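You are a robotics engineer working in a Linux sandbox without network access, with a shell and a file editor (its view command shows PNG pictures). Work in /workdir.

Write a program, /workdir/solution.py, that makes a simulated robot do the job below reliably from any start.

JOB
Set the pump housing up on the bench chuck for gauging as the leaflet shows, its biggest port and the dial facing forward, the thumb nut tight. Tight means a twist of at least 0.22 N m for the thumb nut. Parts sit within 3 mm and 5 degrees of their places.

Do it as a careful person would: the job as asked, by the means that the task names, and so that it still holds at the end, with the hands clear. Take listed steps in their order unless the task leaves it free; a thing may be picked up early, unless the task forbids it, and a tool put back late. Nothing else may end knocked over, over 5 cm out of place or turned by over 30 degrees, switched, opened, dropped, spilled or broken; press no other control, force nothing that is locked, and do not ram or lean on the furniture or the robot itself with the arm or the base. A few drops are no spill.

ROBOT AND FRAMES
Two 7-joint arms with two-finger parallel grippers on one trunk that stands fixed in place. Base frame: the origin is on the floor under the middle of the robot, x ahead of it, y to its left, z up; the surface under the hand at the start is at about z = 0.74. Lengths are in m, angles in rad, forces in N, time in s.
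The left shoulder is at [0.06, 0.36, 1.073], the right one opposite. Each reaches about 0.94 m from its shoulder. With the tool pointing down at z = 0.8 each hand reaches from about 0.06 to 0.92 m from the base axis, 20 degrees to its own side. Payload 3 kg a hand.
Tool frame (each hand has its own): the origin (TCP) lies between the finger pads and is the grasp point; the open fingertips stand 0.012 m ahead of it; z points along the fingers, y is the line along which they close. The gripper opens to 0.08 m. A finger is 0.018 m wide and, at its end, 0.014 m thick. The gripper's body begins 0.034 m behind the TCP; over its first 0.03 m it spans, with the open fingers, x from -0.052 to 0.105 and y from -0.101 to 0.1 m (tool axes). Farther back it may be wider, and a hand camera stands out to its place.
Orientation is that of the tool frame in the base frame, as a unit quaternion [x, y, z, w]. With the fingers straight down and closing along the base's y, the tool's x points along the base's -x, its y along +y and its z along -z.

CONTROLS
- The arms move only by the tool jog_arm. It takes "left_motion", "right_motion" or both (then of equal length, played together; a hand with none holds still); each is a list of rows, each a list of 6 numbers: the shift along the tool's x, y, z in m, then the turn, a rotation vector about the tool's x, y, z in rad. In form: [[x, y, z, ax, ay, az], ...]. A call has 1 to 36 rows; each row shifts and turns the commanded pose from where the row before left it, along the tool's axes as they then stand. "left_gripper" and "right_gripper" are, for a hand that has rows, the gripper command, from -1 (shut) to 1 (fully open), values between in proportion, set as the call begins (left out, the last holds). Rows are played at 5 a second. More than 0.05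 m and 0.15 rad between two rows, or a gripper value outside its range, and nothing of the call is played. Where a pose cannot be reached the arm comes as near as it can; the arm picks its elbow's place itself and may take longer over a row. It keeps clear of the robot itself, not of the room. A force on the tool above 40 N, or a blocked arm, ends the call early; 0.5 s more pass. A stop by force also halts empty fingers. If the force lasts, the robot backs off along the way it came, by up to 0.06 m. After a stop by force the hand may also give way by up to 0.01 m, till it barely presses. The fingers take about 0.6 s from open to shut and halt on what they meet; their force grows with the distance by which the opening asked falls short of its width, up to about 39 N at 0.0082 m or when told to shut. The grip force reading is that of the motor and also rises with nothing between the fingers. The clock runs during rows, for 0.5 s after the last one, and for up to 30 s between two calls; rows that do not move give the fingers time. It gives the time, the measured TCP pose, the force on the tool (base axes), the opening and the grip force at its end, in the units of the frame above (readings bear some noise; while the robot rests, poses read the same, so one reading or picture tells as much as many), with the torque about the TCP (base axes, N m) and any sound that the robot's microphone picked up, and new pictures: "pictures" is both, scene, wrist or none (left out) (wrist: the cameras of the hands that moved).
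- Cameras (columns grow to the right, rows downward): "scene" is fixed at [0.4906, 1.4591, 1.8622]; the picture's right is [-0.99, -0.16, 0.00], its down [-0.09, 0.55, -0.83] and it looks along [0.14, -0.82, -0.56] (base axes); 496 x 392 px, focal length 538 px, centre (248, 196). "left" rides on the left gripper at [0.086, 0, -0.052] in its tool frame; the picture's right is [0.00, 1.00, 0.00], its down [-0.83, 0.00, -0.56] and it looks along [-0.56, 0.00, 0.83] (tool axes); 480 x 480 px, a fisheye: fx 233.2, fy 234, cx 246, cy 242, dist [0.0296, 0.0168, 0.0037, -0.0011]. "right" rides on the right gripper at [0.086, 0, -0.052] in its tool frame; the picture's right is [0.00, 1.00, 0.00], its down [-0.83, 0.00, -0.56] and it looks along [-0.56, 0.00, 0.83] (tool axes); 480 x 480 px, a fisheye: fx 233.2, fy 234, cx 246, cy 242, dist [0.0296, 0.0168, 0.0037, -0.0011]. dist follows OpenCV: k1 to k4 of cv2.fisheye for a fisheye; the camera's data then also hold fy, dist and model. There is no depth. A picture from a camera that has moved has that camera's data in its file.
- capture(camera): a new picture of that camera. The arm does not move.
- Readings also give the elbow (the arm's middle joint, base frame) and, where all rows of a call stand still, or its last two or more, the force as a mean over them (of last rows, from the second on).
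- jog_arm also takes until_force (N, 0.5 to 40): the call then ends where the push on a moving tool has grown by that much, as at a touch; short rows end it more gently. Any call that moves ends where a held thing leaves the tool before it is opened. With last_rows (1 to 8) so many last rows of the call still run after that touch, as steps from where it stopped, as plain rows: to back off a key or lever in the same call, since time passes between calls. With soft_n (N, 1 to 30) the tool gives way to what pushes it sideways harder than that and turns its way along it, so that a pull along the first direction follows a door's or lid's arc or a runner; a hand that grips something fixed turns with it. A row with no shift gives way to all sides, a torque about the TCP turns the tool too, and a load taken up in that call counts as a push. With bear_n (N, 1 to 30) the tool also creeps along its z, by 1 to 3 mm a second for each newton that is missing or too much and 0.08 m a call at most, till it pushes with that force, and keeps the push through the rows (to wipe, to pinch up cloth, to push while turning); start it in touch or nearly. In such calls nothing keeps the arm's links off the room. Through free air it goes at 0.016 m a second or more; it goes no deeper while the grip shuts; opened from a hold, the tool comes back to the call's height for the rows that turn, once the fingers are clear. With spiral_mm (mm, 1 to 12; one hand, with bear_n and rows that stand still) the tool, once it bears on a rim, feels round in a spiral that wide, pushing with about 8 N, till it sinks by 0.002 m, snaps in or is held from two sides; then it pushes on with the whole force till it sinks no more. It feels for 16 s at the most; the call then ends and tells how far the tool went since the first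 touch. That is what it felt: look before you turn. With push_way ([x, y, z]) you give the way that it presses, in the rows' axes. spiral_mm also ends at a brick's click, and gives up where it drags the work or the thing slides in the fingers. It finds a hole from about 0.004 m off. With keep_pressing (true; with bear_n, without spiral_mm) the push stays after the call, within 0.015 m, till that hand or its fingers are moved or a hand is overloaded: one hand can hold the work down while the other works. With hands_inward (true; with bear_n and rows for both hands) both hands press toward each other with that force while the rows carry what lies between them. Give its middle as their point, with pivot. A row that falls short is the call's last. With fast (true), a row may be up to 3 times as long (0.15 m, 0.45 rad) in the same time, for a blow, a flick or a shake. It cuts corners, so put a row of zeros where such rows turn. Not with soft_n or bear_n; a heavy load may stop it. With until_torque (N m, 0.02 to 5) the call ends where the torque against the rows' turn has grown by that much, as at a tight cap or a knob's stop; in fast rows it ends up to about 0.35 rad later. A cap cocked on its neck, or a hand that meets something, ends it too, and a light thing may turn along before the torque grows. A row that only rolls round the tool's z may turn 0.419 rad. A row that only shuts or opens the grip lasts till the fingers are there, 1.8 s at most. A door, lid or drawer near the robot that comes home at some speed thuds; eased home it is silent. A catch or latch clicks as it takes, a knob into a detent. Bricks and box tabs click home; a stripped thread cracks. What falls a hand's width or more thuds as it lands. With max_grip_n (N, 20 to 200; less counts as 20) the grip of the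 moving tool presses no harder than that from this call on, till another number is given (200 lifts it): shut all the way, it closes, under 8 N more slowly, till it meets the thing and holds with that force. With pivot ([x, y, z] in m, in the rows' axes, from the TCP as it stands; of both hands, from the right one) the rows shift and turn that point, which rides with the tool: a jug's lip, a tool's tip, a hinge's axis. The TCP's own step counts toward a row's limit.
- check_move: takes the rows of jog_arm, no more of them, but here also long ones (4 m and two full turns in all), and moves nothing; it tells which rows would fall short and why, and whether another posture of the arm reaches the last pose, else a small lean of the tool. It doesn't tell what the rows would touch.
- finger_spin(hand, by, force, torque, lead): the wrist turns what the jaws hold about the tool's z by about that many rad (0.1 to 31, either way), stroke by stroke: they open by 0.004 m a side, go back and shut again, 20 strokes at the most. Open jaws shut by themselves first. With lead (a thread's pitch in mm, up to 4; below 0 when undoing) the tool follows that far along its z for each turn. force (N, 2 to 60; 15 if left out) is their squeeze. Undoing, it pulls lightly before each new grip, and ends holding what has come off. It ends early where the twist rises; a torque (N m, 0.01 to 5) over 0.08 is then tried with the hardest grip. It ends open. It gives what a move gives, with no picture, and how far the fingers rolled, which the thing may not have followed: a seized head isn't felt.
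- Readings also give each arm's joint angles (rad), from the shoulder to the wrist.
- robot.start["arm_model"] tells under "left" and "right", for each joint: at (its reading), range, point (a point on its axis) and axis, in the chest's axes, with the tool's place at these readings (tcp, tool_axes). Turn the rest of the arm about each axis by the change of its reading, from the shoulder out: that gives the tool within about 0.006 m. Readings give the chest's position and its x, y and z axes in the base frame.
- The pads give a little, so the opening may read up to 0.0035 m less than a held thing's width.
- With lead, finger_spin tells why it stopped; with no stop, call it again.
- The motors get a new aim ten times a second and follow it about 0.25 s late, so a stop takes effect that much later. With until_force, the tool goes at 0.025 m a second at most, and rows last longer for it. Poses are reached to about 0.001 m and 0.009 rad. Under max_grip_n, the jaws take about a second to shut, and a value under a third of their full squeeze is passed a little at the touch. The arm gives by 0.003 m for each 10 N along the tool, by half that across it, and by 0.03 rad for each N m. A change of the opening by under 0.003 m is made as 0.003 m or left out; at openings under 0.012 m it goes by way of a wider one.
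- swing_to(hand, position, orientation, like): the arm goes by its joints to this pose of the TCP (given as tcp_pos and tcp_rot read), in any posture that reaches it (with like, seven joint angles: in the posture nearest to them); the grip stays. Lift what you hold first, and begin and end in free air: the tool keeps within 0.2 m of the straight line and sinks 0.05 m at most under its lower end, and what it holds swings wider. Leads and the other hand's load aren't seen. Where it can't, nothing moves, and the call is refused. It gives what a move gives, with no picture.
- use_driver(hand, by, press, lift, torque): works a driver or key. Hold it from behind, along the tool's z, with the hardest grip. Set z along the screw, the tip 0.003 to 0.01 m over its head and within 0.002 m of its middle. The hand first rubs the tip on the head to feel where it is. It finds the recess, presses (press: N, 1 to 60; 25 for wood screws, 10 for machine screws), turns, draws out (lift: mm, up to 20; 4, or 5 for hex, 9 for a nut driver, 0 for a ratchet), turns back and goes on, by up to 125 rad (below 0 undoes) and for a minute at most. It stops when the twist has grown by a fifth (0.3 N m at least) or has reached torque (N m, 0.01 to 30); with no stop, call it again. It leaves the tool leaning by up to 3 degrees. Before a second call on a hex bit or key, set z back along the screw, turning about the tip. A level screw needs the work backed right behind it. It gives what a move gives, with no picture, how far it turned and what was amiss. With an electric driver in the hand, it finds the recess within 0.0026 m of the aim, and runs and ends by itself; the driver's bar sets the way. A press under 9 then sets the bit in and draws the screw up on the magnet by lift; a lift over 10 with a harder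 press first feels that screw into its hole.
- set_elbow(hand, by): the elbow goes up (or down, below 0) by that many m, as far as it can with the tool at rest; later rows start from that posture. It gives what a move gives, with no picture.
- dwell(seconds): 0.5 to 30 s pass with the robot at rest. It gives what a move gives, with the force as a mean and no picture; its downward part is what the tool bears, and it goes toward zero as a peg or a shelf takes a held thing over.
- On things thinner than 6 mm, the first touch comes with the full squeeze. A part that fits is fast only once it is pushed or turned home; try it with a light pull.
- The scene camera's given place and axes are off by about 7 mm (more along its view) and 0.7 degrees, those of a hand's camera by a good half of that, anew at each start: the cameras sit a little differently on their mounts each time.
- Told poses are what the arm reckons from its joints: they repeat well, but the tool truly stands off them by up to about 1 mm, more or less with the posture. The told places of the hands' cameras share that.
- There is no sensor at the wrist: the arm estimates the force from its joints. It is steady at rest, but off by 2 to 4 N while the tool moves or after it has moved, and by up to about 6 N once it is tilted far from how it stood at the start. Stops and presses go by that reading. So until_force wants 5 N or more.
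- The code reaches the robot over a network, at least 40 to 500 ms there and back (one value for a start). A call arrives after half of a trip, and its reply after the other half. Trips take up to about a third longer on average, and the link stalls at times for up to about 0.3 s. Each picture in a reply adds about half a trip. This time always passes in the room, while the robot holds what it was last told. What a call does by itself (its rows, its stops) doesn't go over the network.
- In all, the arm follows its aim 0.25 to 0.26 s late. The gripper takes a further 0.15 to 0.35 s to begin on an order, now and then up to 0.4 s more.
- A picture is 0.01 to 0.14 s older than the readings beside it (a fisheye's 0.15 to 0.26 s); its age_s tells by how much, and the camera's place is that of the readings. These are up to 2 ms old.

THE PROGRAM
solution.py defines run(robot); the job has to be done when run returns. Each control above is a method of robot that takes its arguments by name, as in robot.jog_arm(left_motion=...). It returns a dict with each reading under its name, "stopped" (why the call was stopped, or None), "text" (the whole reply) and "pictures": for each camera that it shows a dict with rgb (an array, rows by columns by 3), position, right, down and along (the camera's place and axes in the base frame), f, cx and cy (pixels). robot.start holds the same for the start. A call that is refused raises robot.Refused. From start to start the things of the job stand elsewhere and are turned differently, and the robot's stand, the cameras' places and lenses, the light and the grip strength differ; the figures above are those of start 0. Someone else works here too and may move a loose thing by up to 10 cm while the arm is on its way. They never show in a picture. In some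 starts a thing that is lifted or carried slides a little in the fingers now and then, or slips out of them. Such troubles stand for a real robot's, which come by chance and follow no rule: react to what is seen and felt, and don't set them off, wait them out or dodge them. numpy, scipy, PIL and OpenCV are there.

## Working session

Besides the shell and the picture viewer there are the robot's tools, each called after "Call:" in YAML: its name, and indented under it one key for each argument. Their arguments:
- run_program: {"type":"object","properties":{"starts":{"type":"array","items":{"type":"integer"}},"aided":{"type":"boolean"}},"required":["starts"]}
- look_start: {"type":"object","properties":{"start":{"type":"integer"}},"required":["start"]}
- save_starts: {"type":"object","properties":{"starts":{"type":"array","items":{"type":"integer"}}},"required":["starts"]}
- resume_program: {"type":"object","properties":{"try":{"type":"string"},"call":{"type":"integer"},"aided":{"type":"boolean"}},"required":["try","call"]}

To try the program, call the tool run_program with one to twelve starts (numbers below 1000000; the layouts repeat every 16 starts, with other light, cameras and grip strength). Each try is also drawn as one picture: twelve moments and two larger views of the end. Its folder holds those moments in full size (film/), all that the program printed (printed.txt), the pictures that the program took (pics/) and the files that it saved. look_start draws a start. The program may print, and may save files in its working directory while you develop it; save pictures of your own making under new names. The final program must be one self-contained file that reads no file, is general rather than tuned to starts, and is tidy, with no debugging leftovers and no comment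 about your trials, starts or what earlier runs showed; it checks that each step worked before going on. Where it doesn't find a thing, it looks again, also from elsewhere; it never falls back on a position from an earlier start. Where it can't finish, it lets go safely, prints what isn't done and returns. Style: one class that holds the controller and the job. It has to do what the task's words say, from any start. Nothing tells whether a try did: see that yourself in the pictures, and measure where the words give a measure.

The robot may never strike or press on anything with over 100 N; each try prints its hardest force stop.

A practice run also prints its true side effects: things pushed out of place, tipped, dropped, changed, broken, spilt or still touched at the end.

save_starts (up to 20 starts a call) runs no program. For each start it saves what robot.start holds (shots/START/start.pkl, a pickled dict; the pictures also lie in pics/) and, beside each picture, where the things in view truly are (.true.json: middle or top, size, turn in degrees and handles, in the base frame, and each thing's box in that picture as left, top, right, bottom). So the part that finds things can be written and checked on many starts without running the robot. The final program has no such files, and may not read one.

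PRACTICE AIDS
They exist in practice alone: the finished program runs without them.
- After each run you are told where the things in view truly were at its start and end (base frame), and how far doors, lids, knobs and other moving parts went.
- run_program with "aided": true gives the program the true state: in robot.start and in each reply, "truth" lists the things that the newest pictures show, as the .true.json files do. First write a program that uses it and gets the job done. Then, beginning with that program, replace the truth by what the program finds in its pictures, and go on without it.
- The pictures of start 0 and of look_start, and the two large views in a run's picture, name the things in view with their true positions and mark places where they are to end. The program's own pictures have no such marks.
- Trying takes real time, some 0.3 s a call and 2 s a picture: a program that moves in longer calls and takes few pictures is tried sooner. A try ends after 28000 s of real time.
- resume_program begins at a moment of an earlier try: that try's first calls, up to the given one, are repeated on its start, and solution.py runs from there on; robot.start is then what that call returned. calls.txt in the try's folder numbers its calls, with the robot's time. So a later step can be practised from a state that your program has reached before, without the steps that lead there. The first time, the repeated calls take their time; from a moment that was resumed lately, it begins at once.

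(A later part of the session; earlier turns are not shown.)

```bash
cd /workdir/runs; cat $(ls -d * | tail -1)/log.txt | grep -v '      view' | cut -c1-260
```

```text
chuck 0.815 (755.7 17.2 739.2 yaw -0.3 up[-0.2 0.4 1.00])
leaflet 0.819 (988.5 193.9 740.3 yaw -6.8 up[0.1 0.0 1.00])
calibrated right 6 [-1.99  2.01 -8.11  5.35  7.86  5.26] (759.7 20.7 739.6 yaw -0.1 up[0.1 -0.0 1.00]) [0.9, 0.8, 0.8, 0.77, 0.84, 0.77] rough [ 0.51  0.05 -0.    0.36 -1.74  0.32  0.09  0.06 -0.02  0.42 -1.13 -1.15]
found disc [0.01] (619.4 -63.1 739.6 yaw 0.0 up[0.0 -0.0 1.00]) truth [0.617, -0.054, 0.775] yaw -98.0 tilt 0 d [ 2.4 -9.1 -0.3]
found arm [0.82, 0.6, 0.47] (638.7 -239.2 739.7 yaw 60.6 up[0.0 0.0 1.00]) truth [0.662, -0.198, 0.747] yaw -119.0 tilt 0 d [ 0.4  0.8 -0.2]
found dial [0.76, 0.76, 0.54] (810.5 -247.3 823.4 yaw 35.1 up[-0.1 -0.1 1.00]) truth [0.81, -0.248, 0.802] yaw -55.0 tilt 0 d [ 0.2  0.5 -0.7]
found rest [0.84, 0.84, 0.71] (810.5 -247.1 739.4 yaw 35.1 up[-0.0 -0.0 1.00]) truth [0.81, -0.247, 0.765] yaw -55.0 tilt 0 d [ 0.5 -0.1 -0.6]
found nut [0.61, 0.39, 0.34] (685.0 -300.2 739.4 yaw -0.2 up[0.0 0.0 1.00]) truth [0.686, -0.3, 0.754] yaw -104.0 tilt 0 d [-1.  -0.2 -0.5]
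calibrated left 6 [ 0.23  2.41  1.49 -2.69  4.3  -3.34] (760.0 20.1 740.2 yaw -0.0 up[0.1 -0.0 1.00]) [0.87, 0.82, 0.86, 0.86, 0.71, 0.86] rough [ 0.03  0.48 -0.22  1.35 -0.02  0.05  0.09  0.    0.36 -0.04 -0.66 -0.04]
found housing [0.82, 0.58, 0.55] (769.3 370.1 740.7 yaw -3.7 up[-0.0 -0.0 1.00]) truth [0.766, 0.37, 0.784] yaw -106.0 tilt 0 d [ 3.9 -0.1  0.7]
found jaw [0.87, 0.82, 0.76] (561.7 207.2 740.1 yaw 112.5 up[0.0 0.0 1.00]) truth [0.559, 0.214, 0.754] yaw -67.0 tilt 0 d [ 0.1 -0.4  0.2]
found jaw [0.82, 0.81, 0.76] (550.6 120.0 740.1 yaw 81.7 up[0.0 0.0 1.00]) truth [0.551, 0.127, 0.754] yaw -98.0 tilt 0 d [ 0.6 -0.2  0.2]
found jaw [0.76, 0.75, 0.53] (669.8 224.7 740.1 yaw 110.8 up[-0.0 0.0 1.00]) truth [0.667, 0.231, 0.754] yaw -69.0 tilt 0 d [0.4 0.2 0.2]
PLAN jaw 0.69 pick (0.668 0.229 0.755 cam 111 z[0.00 -0.00]) place (0.776 0.048 0.828 cam -120 z[-0.00 0.00]) t 74.2
 pregrasp 0.76 (669.9 224.9 740.5 yaw 111.0 up[-0.0 0.1 1.00]) truth [0.667, 0.231, 0.754] yaw -69.0 tilt 0 d [0.4 0.3 0.6]
 at grasp [0.63 -0.14 0.41 | -0.1 -0.1 -0.3] [-0.9, -0.7, 0.8]
 gripped 20.8 28.0 0.7 [0.42 0.01 0.08 | 0.2 -0.3 0.3] [-0.4, -0.2, 0.8]
 lifted 20.8 0.69 [0.05 0.16 0.28 | 0.0 -0.3 0.2] [-0.2, 0.3, -2.2]
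    base chuck 0.86 (760.1 20.6 740.3 yaw -0.0 up[0.0 -0.2 1.00])
  hover 0.71 off [1.19 -0.14 8.38 | 0.3 0.2 0.1] grip [0.26 0.16 0.05 | -0.1 -0.4 0.1]
    base chuck 0.84 (759.7 20.8 740.1 yaw -0.0 up[0.1 -0.3 1.00])
  hover 0.69 off [0.07 -0.36 0.70 | -0.2 0.1 0.1] grip [0.23 0.19 0.08 | -0.1 -0.4 0.1]
    base chuck 0.83 (759.8 20.7 740.1 yaw 0.0 up[0.1 -0.2 1.00])
  hover 0.69 off [-0.19 -0.14 -0.68 | -0.2 0.1 -0.1] grip [0.32 0.17 0.05 | -0.1 -0.4 0.2]
    base chuck 0.85 (759.8 20.3 739.9 yaw 0.1 up[0.1 -0.2 1.00])
  hover 0.68 off [0.08 0.26 0.13 | -0.1 -0.4 0.0] grip [0.24 0.16 0.09 | -0.1 -0.4 0.1]
   stopped: stopped in row 2 (left hand): the force on the tool changed by as much as was asked; the commanded pose now lies on the row's line, as far along as the tool got
  down [0.15 0.37 0.65 | 0.4 -0.2 -0.1] [-0.8, -1.0, 2.1] [0.11, -0.06, 0.02]
  pressed [0.23 0.30 0.66 | 0.5 -0.2 0.0] [-7.0, 2.1, 10.6]
    base chuck 0.84 (760.1 20.5 740.1 yaw 0.1 up[-0.0 -0.2 1.00])
  released 0.68 [0.45 0.18 0.45 | 0.6 -0.2 0.0] truth [0.775, 0.046, 0.827] yaw 60.0 tilt 0 d [0.4 0.3 1.2]
PLAN jaw 0.85 pick (0.551 0.123 0.757 cam 82 z[0.05 0.34]) place (0.726 0.020 0.831 cam -0 z[0.34 0.00]) t 116.2
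 pregrasp 0.8 (550.4 119.8 740.2 yaw 81.8 up[0.0 0.1 1.00]) truth [0.551, 0.127, 0.754] yaw -98.0 tilt 0 d [ 0.4 -0.4  0.3]
 at grasp [0.15 -0.46 0.69 | 0.1 0.2 -0.1] [0.1, 0.3, 2.0]
 gripped 20.8 28.1 0.77 [0.22 0.33 0.06 | -0.4 -0.8 -0.1] [-0.5, 0.3, 1.9]
 lifted 20.8 0.69 [-0.13 0.35 0.18 | -0.4 -1.0 -0.2] [0.7, 0.3, -3.2]
    base chuck 0.82 (759.7 19.7 740.0 yaw 0.0 up[0.1 0.1 1.00])
  hover 0.74 off [-0.70 0.60 8.51 | 0.1 -0.3 0.1] grip [-0.28 0.26 0.31 | -0.3 -1.0 -0.0]
    base chuck 0.82 (759.6 19.8 740.2 yaw -0.0 up[0.1 -0.0 1.00])
  hover 0.76 off [0.24 -0.51 -0.38 | 0.2 -0.2 -0.5] grip [-0.26 0.21 0.31 | -0.3 -1.0 0.1]
    base chuck 0.83 (759.6 19.9 740.2 yaw -0.0 up[0.1 -0.0 1.00])
  hover 0.77 off [-0.19 0.53 -0.00 | 0.0 0.4 0.2] grip [-0.43 0.27 0.37 | -0.3 -1.1 -0.1]
    base chuck 0.82 (759.7 20.1 740.1 yaw 0.1 up[0.1 -0.1 1.00])
  hover 0.75 off [0.47 0.29 -0.31 | 0.2 -0.0 0.3] grip [-0.46 0.26 0.39 | -0.2 -1.1 -0.1]
   stopped: stopped in row 2 (left hand): the force on the tool changed by as much as was asked; the commanded pose now lies on the row's line, as far along as the tool got
  down [-0.57 -0.20 7.40 | -0.2 0.1 -0.3] [-1.1, -0.6, -0.7] [0.15, 0.13, 0.04]
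  spiral [-0.86 0.22 -0.44 | -0.4 -0.6 -0.2] t: 162.3
left_tcp_pos: [0.7246, 0.0204, 0.831]
left_tcp_rot: [0.982, -0.001, 0.187, 0.001]
left_ft_force: [9.6, -4.7, 5.1]
left_mean force: [0.9, 0.38, 6.61]
left_torque: [0.2, 0.03, 0.08]
left_width:
  pressed [-0.86 0.20 -0.53 | -0.5 -0.6 -0.3] [7.6, -3.4, 11.3]
    base chuck 0.8 (759.7 20.0 740.0 yaw 0.0 up[0.2 -0.1 1.00])
  released 0.74 [-0.77 0.17 -0.44 | -0.0 1.2 -0.1] truth [0.73, 0.02, 0.827] yaw 180.0 tilt 0 d [-0.7  0.   0.1]
PLAN jaw 1.68 pick (0.559 0.213 0.758 cam 113 z[0.07 -0.16]) place (0.775 -0.007 0.831 cam 120 z[0.08 -0.15]) t 168.4
 pregrasp 0.68 (561.7 207.2 740.5 yaw 112.9 up[-0.0 0.1 1.00]) truth [0.559, 0.214, 0.754] yaw -67.0 tilt 0 d [ 0.1 -0.5  0.5]
 at grasp [0.05 0.38 -0.25 | 0.1 0.1 -0.2] [-0.3, 0.8, 0.7]
 gripped 20.8 28.6 0.74 [-0.31 0.24 -1.12 | -0.2 -1.1 0.0] [0.7, 0.1, 0.2]
 lifted 20.8 0.65 [-0.25 0.35 -0.99 | -0.4 -0.6 -0.1] [0.2, 0.4, -2.2]
    base chuck 0.66 (760.6 20.0 740.0 yaw 0.0 up[0.0 -0.1 1.00])
  hover 0.7 off [-1.43 1.04 8.07 | 0.7 0.1 -0.1] grip [0.94 0.48 -1.71 | -0.5 0.2 -0.1]
    base chuck 0.58 (760.4 20.0 740.0 yaw -0.0 up[0.1 -0.1 1.00])
  hover 0.68 off [-0.06 0.46 0.99 | 0.2 -0.0 -0.1] grip [1.18 0.52 -1.85 | -0.6 0.2 -0.1]
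    base chuck 0.58 (760.1 19.9 739.7 yaw 0.0 up[0.2 -0.1 1.00])
  hover 0.69 off [0.20 -0.08 -0.27 | 0.2 0.1 -0.0] grip [1.16 0.50 -1.83 | -0.5 0.2 -0.2]
   stopped: stopped in row 2 (left hand): the force on the tool changed by as much as was asked; the commanded pose now lies on the row's line, as far along as the tool got
  down [0.26 0.61 11.17 | -0.3 -0.0 0.4] [0.4, 0.1, -1.0] [0.13, 0.14, 0.04]
   stopped: stopped in row 5 (left hand): it sank and bears again, or is held from two sides; the commanded pose is now the measured one
  spiral [-0.62 1.76 1.85 | 0.2 -0.4 0.5] t: 195.9
left_tcp_pos: [0.7754, -0.0067, 0.8308]
left_tcp_rot: [0.496, 0.864, -0.044, 0.076]
left_ft_force: [-0.8, 1.3, 0.4]
left_mean force: [-1.58, 1.77, 4.09]
left_torque: [-0.06, -0.04, 0.14]
left
  pressed [-0.49 1.75 1.86 | 0.2 -0.5 0.5] [-3.2, 2.1, 8.9]
    base chuck 0.7 (760.0 19.9 740.0 yaw -0.0 up[0.1 0.1 1.00])
  released 0.66 [-0.20 0.53 1.11 | -0.3 -0.4 0.2] truth [0.775, -0.006, 0.827] yaw -60.0 tilt 0 d [-0.2  0.5  1.6]
PLAN housing 0.52 pick (0.747 0.406 0.819 cam -149 z[-0.15 -0.09]) place (0.736 0.054 0.908 cam -145 z[-0.14 -0.10]) t 202.4
 pregrasp 0.81 (768.8 370.9 740.6 yaw -3.7 up[0.1 -0.1 1.00]) truth [0.766, 0.37, 0.784] yaw -106.0 tilt 0 d [3.4 0.6 0.6]
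 at grasp [-0.43 0.56 -0.31 | 0.3 0.1 0.0] [-0.2, -0.7, 0.8]
 gripped 11.8 28.2 0.8 [0.69 0.52 -0.18 | -0.1 0.0 0.8] [0.9, -1.1, 0.3]
 lifted 11.8 0.79 [0.40 1.47 0.35 | -0.8 0.0 0.4] [-0.3, -0.2, -11.9]
   SOUND heard thud
   stopped: stopped in row 7 (left hand): the held thing left the tool; the commanded pose is now the measured one
    base chuck 0.22 (761.0 20.8 740.2 yaw -0.1 up[-0.1 -0.0 1.00])
  hover 0.07 off [-4.89 323.94 33.36 | -3.8 7.0 -4.6] grip [14.20 1.24 -1.38 | -0.7 7.9 0.9]
    base chuck 0.48 (760.3 20.5 739.9 yaw 0.1 up[-0.0 -0.0 1.00])
  hover 0.1 off [1.66 1.60 -0.58 | 1.1 -1.7 -0.4] grip [11.55 0.62 -1.40 | -0.3 5.7 0.9]
    base chuck 0.47 (760.2 20.6 739.7 yaw 0.0 up[-0.0 -0.0 1.00])
  hover 0.09 off [1.59 1.45 2.37 | 0.8 -1.3 0.2] grip [9.58 0.98 -3.24 | -0.5 4.3 0.9]
    base chuck 0.44 (760.2 20.5 739.8 yaw 0.1 up[-0.0 -0.1 1.00])
  hover 0.08 off [0.70 -3.54 -0.81 | -2.7 0.0 3.5] grip [10.99 -1.71 -1.86 | 2.0 5.9 -2.1]
  down [-0.86 -0.71 -3.71 | 0.0 0.1 -0.1] [-0.3, -1.5, 0.8] [0.18, -0.05, 0.12]
  pressed [-0.76 -0.71 -30.41 | 0.0 0.1 -0.1] [0.2, -0.4, 0.7]
    base chuck 0.4 (760.1 20.7 739.4 yaw 0.1 up[0.1 -0.0 1.00])
  released 0.12 [0.75 0.77 -34.02 | 2.1 -0.7 1.6] truth [0.748, 0.455, 0.784] yaw -97.0 tilt 0 d [  13.2 -435.3   55.1]
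PLAN disc 0.35 pick (0.619 -0.063 0.800 cam -165 z[-0.33 -0.09]) place (0.760 0.018 0.889 cam -44 z[0.26 -0.20]) t 242.2
 pregrasp 0.74 (617.7 -53.3 738.6 yaw -0.0 up[-0.0 0.0 1.00]) truth [0.617, -0.054, 0.775] yaw -98.0 tilt 0 d [ 0.7  0.7 -1.3]
 at grasp [-0.16 -0.14 -0.46 | -0.0 0.0 -0.0] [-0.6, -0.5, 0.1]
 gripped 23.7 28.3 0.57 [-0.06 0.03 -1.91 | 0.0 -1.6 -0.1] [-0.4, -0.7, 0.3]
 lifted 23.7 0.57 [0.04 0.06 -2.41 | -0.1 -1.9 -0.1] [-0.9, -0.6, -4.5]
    base housing 0.05 (760.7 23.5 795.3 yaw 1.4 up[-0.6 -2.1 1.00])
  hover 0.63 off [1.68 -3.20 8.71 | -0.5 -0.6 -0.1] grip [0.99 0.02 -2.39 | -0.1 -1.4 -0.1]
    base housing 0.07 (760.4 26.2 795.6 yaw 3.8 up[-0.5 -2.0 1.00])
  hover 0.61 off [0.01 -2.82 0.36 | -0.2 0.1 -2.0] grip [0.91 0.13 -2.24 | -0.2 -1.3 -0.2]
    base housing 0.04 (759.1 28.6 795.8 yaw 3.7 up[-0.6 -1.9 1.00])
  hover 0.61 off [0.53 -2.01 -0.48 | 0.4 0.2 0.0] grip [1.00 0.01 -2.37 | -0.1 -1.4 -0.1]
    base housing 0.05 (759.3 30.7 795.7 yaw 3.0 up[-0.6 -1.8 1.00])
  hover 0.64 off [-0.04 -2.64 -0.66 | -0.1 0.1 0.8] grip [0.94 0.05 -2.28 | -0.1 -1.3 -0.1]
   stopped: stopped in row 6 (right hand): the force on the tool changed by as much as was asked; the commanded pose now lies on the row's line, as far along as the tool got
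  down [0.61 -0.58 12.85 | -0.0 -0.1 -0.2] [-0.5, -0.7, -4.4] [-0.03, -0.01, 0.11]
  spiral [0.70 -0.45 12.75 | 0.4 -0.1 0.2] t: 288.9
left_tcp_pos: [0.4787, 0.3989, 1.0999]
left_tcp_rot: [-0.003, 1.0, 0.001, 0.0]
left_ft_force: [-0.6, 0.0, 0.6]
left_mean force: [-0.67, -0.69, -0.22]
left_torque: [0.02, -0.05, 0.06]
left_wid
  pressed [0.64 -0.61 12.65 | 0.1 -0.1 0.2] [1.7, 0.1, 9.2]
    base housing 0.12 (760.2 30.8 795.6 yaw 0.3 up[-0.7 -1.8 1.00])
  released 0.79 [-0.21 -1.62 12.34 | -2.4 0.7 2.8] truth [0.76, 0.028, 0.876] yaw 25.0 tilt 0 d [-0.4  0.5  1.1]
PLAN arm 0.74 pick (0.650 -0.220 0.754 cam -119 z[-0.00 -0.00]) place (0.761 -0.054 0.979 cam -90 z[-0.00 0.00]) t 294.9
 pregrasp 0.9 (638.7 -239.7 739.7 yaw 60.5 up[-0.0 -0.1 1.00]) truth [0.662, -0.198, 0.747] yaw -119.0 tilt 0 d [ 0.5  0.3 -0.2]
 at grasp [0.97 0.40 0.07 | -0.2 -0.0 0.0] [-0.8, -1.4, -0.6]
 gripped 25.6 27.8 0.79 [-1.60 0.00 0.69 | -0.3 -1.3 0.2] [-0.2, -1.8, -1.0]
 lifted 25.6 0.77 [-2.31 0.06 1.18 | -0.5 -2.0 0.0] [0.7, -1.4, -4.0]
    base chuck 0.69 (759.6 21.2 739.6 yaw -0.1 up[0.2 0.0 1.00])
  hover 0.79 off [1.97 -1.76 8.25 | -1.7 0.3 -0.2] grip [-1.45 0.10 0.36 | -0.7 -0.3 0.1]
    base chuck 0.74 (759.4 21.5 739.5 yaw -0.1 up[0.1 0.0 1.00])
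  hover 0.82 off [0.16 0.32 0.18 | -0.3 0.0 0.4] grip [-1.63 0.10 0.47 | -0.6 -0.2 0.1]
  down [0.27 0.28 -0.81 | -0.1 0.1 -0.1] [-1.4, 0.3, 3.3] [0.1, 0.15, 0.11]
  pressed [0.28 0.27 -0.92 | 0.2 -0.0 -0.2] [-3.0, 0.8, 10.8]
    base chuck 0.69 (759.9 21.4 739.7 yaw -0.0 up[0.2 -0.2 1.00])
  released 0.84 [-0.25 -0.33 0.58 | -2.7 0.4 -0.1] truth [0.76, -0.028, 0.97] yaw -90.0 tilt 3 d [ 0.3 -0.1  0.4]
PLAN nut 0.39 pick (0.685 -0.300 0.760 cam 165 z[-0.00 -0.00]) place (0.761 -0.076 1.000 cam 165 z[-0.00 0.00]) t 327.6
 pregrasp 0.58 (686.5 -299.4 739.5 yaw -0.2 up[0.0 0.0 1.00]) truth [0.686, -0.3, 0.754] yaw -104.0 tilt 0 d [ 0.5  0.6 -0.4]
 at grasp [1.05 -0.51 -0.01 | 0.1 0.1 -0.1] [0.1, -0.8, -0.9]
 gripped 33.6 28.1 0.53 [1.23 0.28 -0.70 | 0.1 0.1 -0.2] [-0.1, -1.6, -2.0]
 lifted 33.6 0.56 [0.86 -0.06 -0.44 | 0.1 0.4 -0.2] [-0.3, -0.4, -2.0]
    base chuck 0.54 (759.9 21.5 739.7 yaw -0.1 up[0.0 -0.3 1.00])
  hover 0.52 off [0.06 0.94 8.00 | -0.2 0.0 0.3] grip [1.41 -0.03 -0.84 | 0.4 0.3 -0.2]
    base chuck 0.52 (759.8 21.4 739.6 yaw -0.0 up[0.0 -0.4 1.00])
  hover 0.46 off [-0.20 0.48 0.69 | -0.7 0.2 0.3] grip [1.99 -0.04 -1.05 | 0.8 0.3 -0.2]
    base chuck 0.51 (759.8 21.5 739.7 yaw -0.1 up[0.0 -0.3 1.00])
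  hover 0.49 off [-0.67 -0.27 0.33 | 0.2 0.4 -0.2] grip [2.35 -0.10 -1.44 | 0.6 0.4 -0.2]
    base chuck 0.49 (760.2 21.4 739.7 yaw -0.1 up[0.0 -0.3 1.00])
  hover 0.51 off [-0.14 -0.19 -0.58 | 0.2 0.1 -0.2] grip [2.42 -0.08 -1.35 | 0.7 0.6 -0.2]
   stopped: stopped in row 2 (right hand): the force on the tool changed by as much as was asked; the commanded pose now lies on the row's line, as far along as the tool got
  down [-0.42 0.71 12.32 | -0.1 -0.0 0.3] [-1.2, 0.2, -1.4] [0.11, 0.36, -0.02]
  spin t: 421.9
left_tcp_pos: [0.4788, 0.3988, 1.0999]
left_tcp_rot: [-0.003, 1.0, 0.001, 0.0]
left_ft_force: [0.3, 0.0, 0.2]
left_mean force: [0.36, 0.04, 0.26]
left_torque: [0.09, 0.02, -0.07]
left_width: 0.0221
left_grip_force: 0.1
left_joint angles: [0.091, -0.415, -0.166, 2.419, -0.075, 1.134, -0.023]
left_elbow: [0.0079, 0.3781, 1.3948]
right_tcp_pos: [0.7601, -0.0767, 1.0086]
right_tcp_rot: [0.68, 0.734, 0.0, 0.003]
right_ft_force: [0.1, 0.4, 0.4]
right_mean force: [-0.03, 0.34, 0.38]
right_torque: [-0.03, 0.15, 0.04]
right_width: 0.0514
right_grip_force: 0.0
right_joint angles: [0.494, 0.754, -0.173, 1.119, 0.119, 1.276, 1.827]
right_elbow: [0.3089, -0.2419, 1.248]
chest position: [-0.0002, 0.0, 1.073]
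chest axes: [[1.0, 0.0, 0.0], [0.0, 1.0, 0.0], [0.0, 0.0, 1.0]]
fingers rolled: 16.93
strokes: 6
  spin t: 485.9
left_tcp_pos: [0.4788, 0.3988, 1.0999]
left_tcp_rot: [-0.003, 1.0, 0.001, 0.0]
left_ft_force: [-0.4, 0.1, 0.7]
left_mean force: [-0.31, 0.07, 0.79]
left_torque: [0.01, 0.0, -0.1]
left_width: 0.0221
left_grip_force: 0.2
left_joint angles: [0.091, -0.415, -0.166, 2.419, -0.075, 1.134, -0.024]
left_elbow: [0.0079, 0.3781, 1.3948]
right_tcp_pos: [0.7599, -0.0764, 1.0058]
right_tcp_rot: [0.682, 0.731, -0.007, 0.0]
right_ft_force: [0.3, 0.4, -0.4]
right_mean force: [0.23, 0.55, -0.47]
right_torque: [-0.06, 0.14, 0.13]
right_width: 0.0514
right_grip_force: 0.0
right_joint angles: [0.501, 0.771, -0.185, 1.094, 0.127, 1.299, 1.833]
right_elbow: [0.312, -0.2399, 1.2429]
chest position: [-0.0002, 0.0, 1.073]
chest axes: [[1.0, 0.0, 0.0], [0.0, 1.0, 0.0], [0.0, 0.0, 1.0]]
fingers rolled: 15.708
strokes: 6
   stopped: the twist at the wrist rose to the torque asked for
  spin t: 532.6
left_tcp_pos: [0.4788, 0.3988, 1.0999]
left_tcp_rot: [-0.003, 1.0, 0.001, 0.0]
left_ft_force: [0.9, -0.2, -0.4]
left_mean force: [0.87, -0.33, -0.45]
left_torque: [0.1, 0.13, -0.07]
left_width: 0.0221
left_grip_force: 0.1
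left_joint angles: [0.091, -0.415, -0.166, 2.419, -0.075, 1.134, -0.024]
left_elbow: [0.0079, 0.3781, 1.3948]
right_tcp_pos: [0.7598, -0.0769, 1.0043]
right_tcp_rot: [-0.533, 0.846, -0.003, -0.005]
right_ft_force: [-0.6, -0.4, -0.8]
right_mean force: [-0.56, -0.37, -0.87]
right_torque: [0.0, 0.01, 0.1]
right_width: 0.0517
right_grip_force: 0.0
right_joint angles: [0.251, 0.77, 0.218, 1.105, -0.166, 1.292, -0.667]
right_elbow: [0.3251, -0.274, 1.2438]
chest position: [-0.0002, 0.0, 1.073]
chest axes: [[1.0, 0.0, 0.0], [0.0, 1.0, 0.0], [0.0, 0.0, 1.0]]
fingers rolled: 6.353
strokes: 5
stopped: the twist at the wrist rose to the torque asked for
    base chuck 0.51 (759.2 20.9 739.5 yaw -0.0 up[0.1 -0.1 1.00])
  released 0.21 [1.31 3.22 13.02 | 1.8 -0.8 0.3] truth [0.76, -0.077, 0.993] yaw 171.0 tilt 0 d [ 0.7  3.  13. ]
PLAN dial 1.08 pick (0.811 -0.247 0.822 cam -145 z[0.14 0.10]) place (0.761 0.022 1.009 cam 180 z[0.17 0.00]) t 536.0
 pregrasp 0.86 (810.1 -247.1 824.0 yaw 34.9 up[-0.0 -0.0 1.00]) truth [0.81, -0.248, 0.802] yaw -55.0 tilt 0 d [-0.2  0.7 -0.2]
 at grasp [0.42 -0.44 1.81 | 0.0 -0.4 -0.1] [0.1, -1.6, 0.7]
 gripped 56.3 28.3 0.88 [0.02 -0.06 1.88 | -0.2 0.9 -0.1] [-0.2, -1.3, 1.4]
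 lifted 56.3 0.85 [0.07 -0.06 1.83 | -0.4 0.8 -0.1] [-0.3, -0.9, -1.6]
    base arm 0.66 (759.8 -76.2 964.5 yaw 87.9 up[0.6 2.4 1.00])
  hover 0.89 off [-1.91 0.48 9.55 | -0.2 -0.1 0.3] grip [0.13 -0.05 1.77 | -0.5 0.7 -0.1]
    base arm 0.62 (760.4 -76.0 963.9 yaw 88.0 up[0.4 2.3 1.00])
  hover 0.86 off [-1.28 -0.27 0.79 | 0.3 0.1 -0.1] grip [0.16 -0.04 1.76 | -0.5 0.8 -0.2]
    base arm 0.59 (760.3 -76.7 964.0 yaw 88.1 up[0.3 2.2 1.00])
  hover 0.87 off [0.56 0.53 0.09 | -0.1 -0.0 -0.1] grip [0.17 -0.04 1.75 | -0.5 0.7 -0.2]
    base arm 0.6 (760.2 -76.7 963.9 yaw 88.1 up[0.2 2.2 1.00])
  hover 0.86 off [0.68 0.57 0.02 | -0.1 0.0 -0.1] grip [0.16 -0.04 1.76 | -0.5 0.8 -0.2]
   stopped: stopped in row 4 (right hand): the force on the tool changed by as much as was asked; the commanded pose now lies on the row's line, as far along as the tool got
  down [-0.22 -0.82 23.22 | 0.4 -0.2 -0.2] [0.2, -2.0, -1.3] [0.05, 0.09, 0.1]
   stopped: stopped in row 5 (right hand): it sank and bears again, or is held from two sides; the commanded pose is now the measured one
  spiral [-2.20 -1.72 4.92 | 0.6 -1.1 0.1] t: 569.5
left_tcp_pos: [0.4788, 0.3987, 1.0999]
left_tcp_rot: [-0.003, 1.0, 0.001, 0.0]
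left_ft_force: [-0.6, -0.8, -0.2]
left_mean force: [-0.84, -0.9, -0.43]
left_torque: [0.12, -0.06, -0.15]
left_w
  pressed [-2.60 -1.62 4.72 | 0.4 -1.3 0.1] [-5.3, -1.9, 11.2]
    base arm 0.66 (760.3 -76.3 964.1 yaw 87.6 up[0.1 2.2 1.00])
  released 0.86 [-4.15 -1.84 4.16 | 0.3 0.3 -0.2] truth [0.76, 0.02, 0.991] yaw -90.0 tilt 0 d [-0.3  0.7 -0.1]
```

View /workdir/runs/008_start8/film.png

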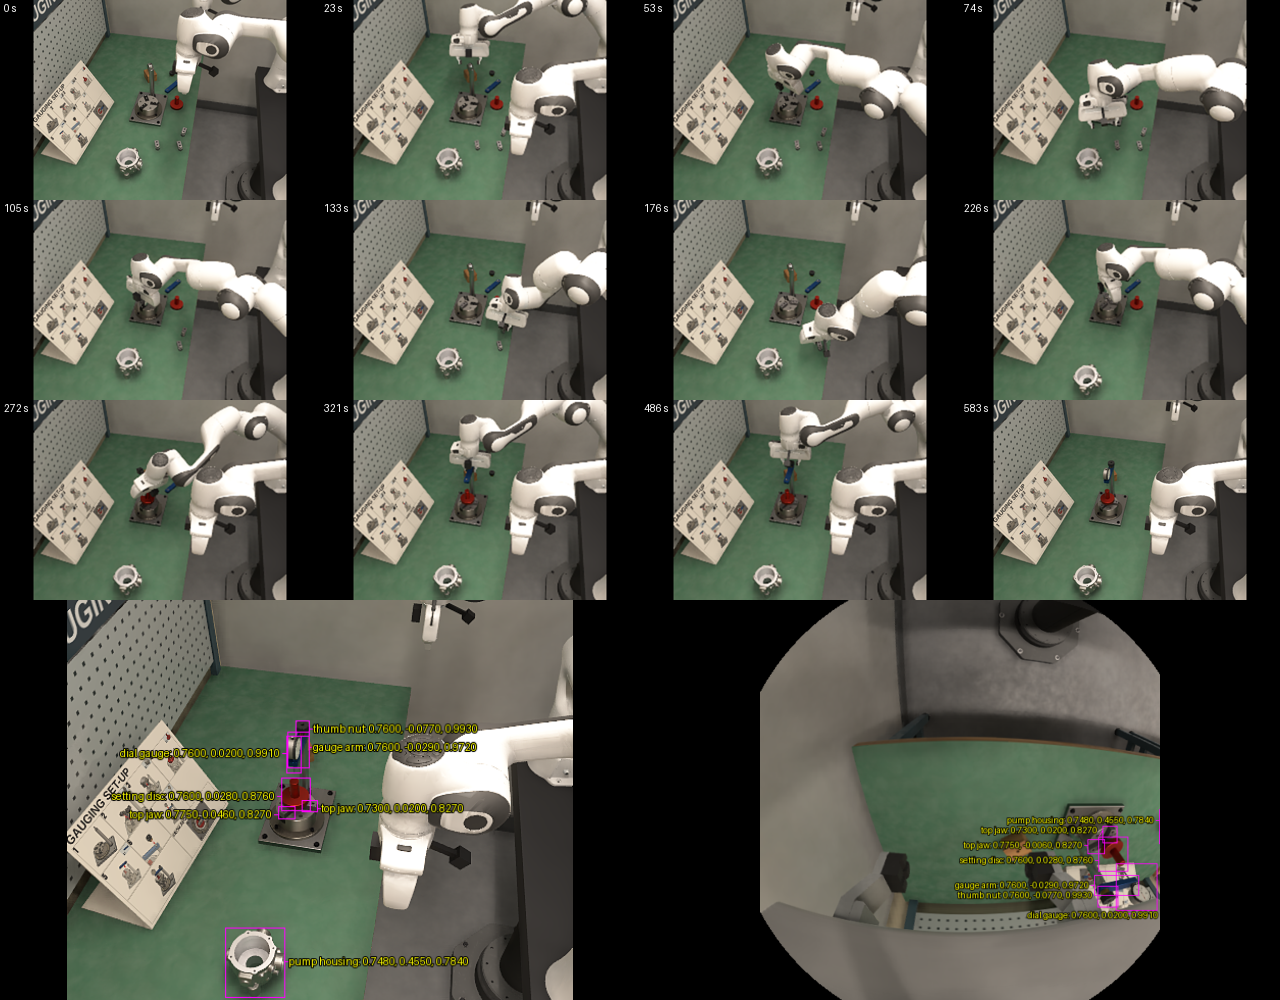

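```bash
cd /workdir/runs/008_start8; ls . film | head -40; grep -n "left the tool" -B28 -A3 replies.txt | cut -c1-200 | grep -v "^[0-9]*-right\|chest" | head -40; grep -n "view" log.txt | sed -n 30,42p | tr '\n' ' '; sed -n 85,112p calls.txt | cut -c1-200
```

```text
.:
calls.txt
film
film.png
log.pkl
log.txt
pics
printed.txt
replies.txt
solution.py

film:
00_0s.png
01_23s.png
02_53s.png
03_74s.png
04_105s.png
05_133s.png
06_176s.png
07_226s.png
08_272s.png
09_321s.png
10_486s.png
11_583s.png
1611-
1612-106 capture {'camera': 'left'}
1613-taken
1614-
1615-107 jog_arm {'left_motion': 25}
1616-t: 219.5
1617-left_tcp_pos: [0.7464, 0.3865, 0.9536]
1618-left_tcp_rot: [-0.269, 0.959, -0.023, -0.083]
1619-left_ft_force: [-0.3, -1.5, -1.0]
1620-left_torque: [0.18, 0.11, 0.05]
1621-left_width: 0.0
1622-left_grip_force: 22.1
1623-left_joint angles: [-0.019, 0.635, -0.052, 1.424, 0.117, 1.239, 0.435]
1624-left_elbow: [0.314, 0.3688, 1.278]
1633-left joints allow a turn about the tool's z of: [4.363, -1.745]
1636-heard: thud
1637:stopped in row 7 (left hand): the held thing left the tool; the commanded pose is now the measured one
1638-
1639-108 capture {'camera': 'left'}
1640-taken
84:      view 29 call 76 88:      view 30 call 79 91:      view 31 call 83 93:      view 32 call 85 95:      view 33 call 87 98:      view 34 call 89 101:      view 35 call 91 115:      view 36 call 97 119:      view 37 call 100 122:      view 38 call 104 124:      view 39 call 106 128:      view 40 call 108 131:      view 41 call 110 85 183.1 s capture
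86 188.8 s jog_arm
87 189.0 s capture
88 190.0 s jog_arm
89 190.2 s capture
90 191.2 s jog_arm
91 191.4 s capture
92 192.8 s jog_arm
93 195.9 s jog_arm
94 198.2 s jog_arm
95 201.0 s jog_arm
96 202.4 s jog_arm
97 202.6 s capture
98 204.8 s jog_arm
99 210.1 s jog_arm
100 210.3 s capture
101 211.5 s jog_arm
102 213.2 s jog_arm
103 215.1 s jog_arm
104 215.3 s capture
105 216.7 s jog_arm
106 216.9 s capture
107 219.5 s jog_arm
108 219.7 s capture
109 226.1 s jog_arm
110 226.3 s capture
111 227.3 s jog_arm
112 227.5 s capture
```

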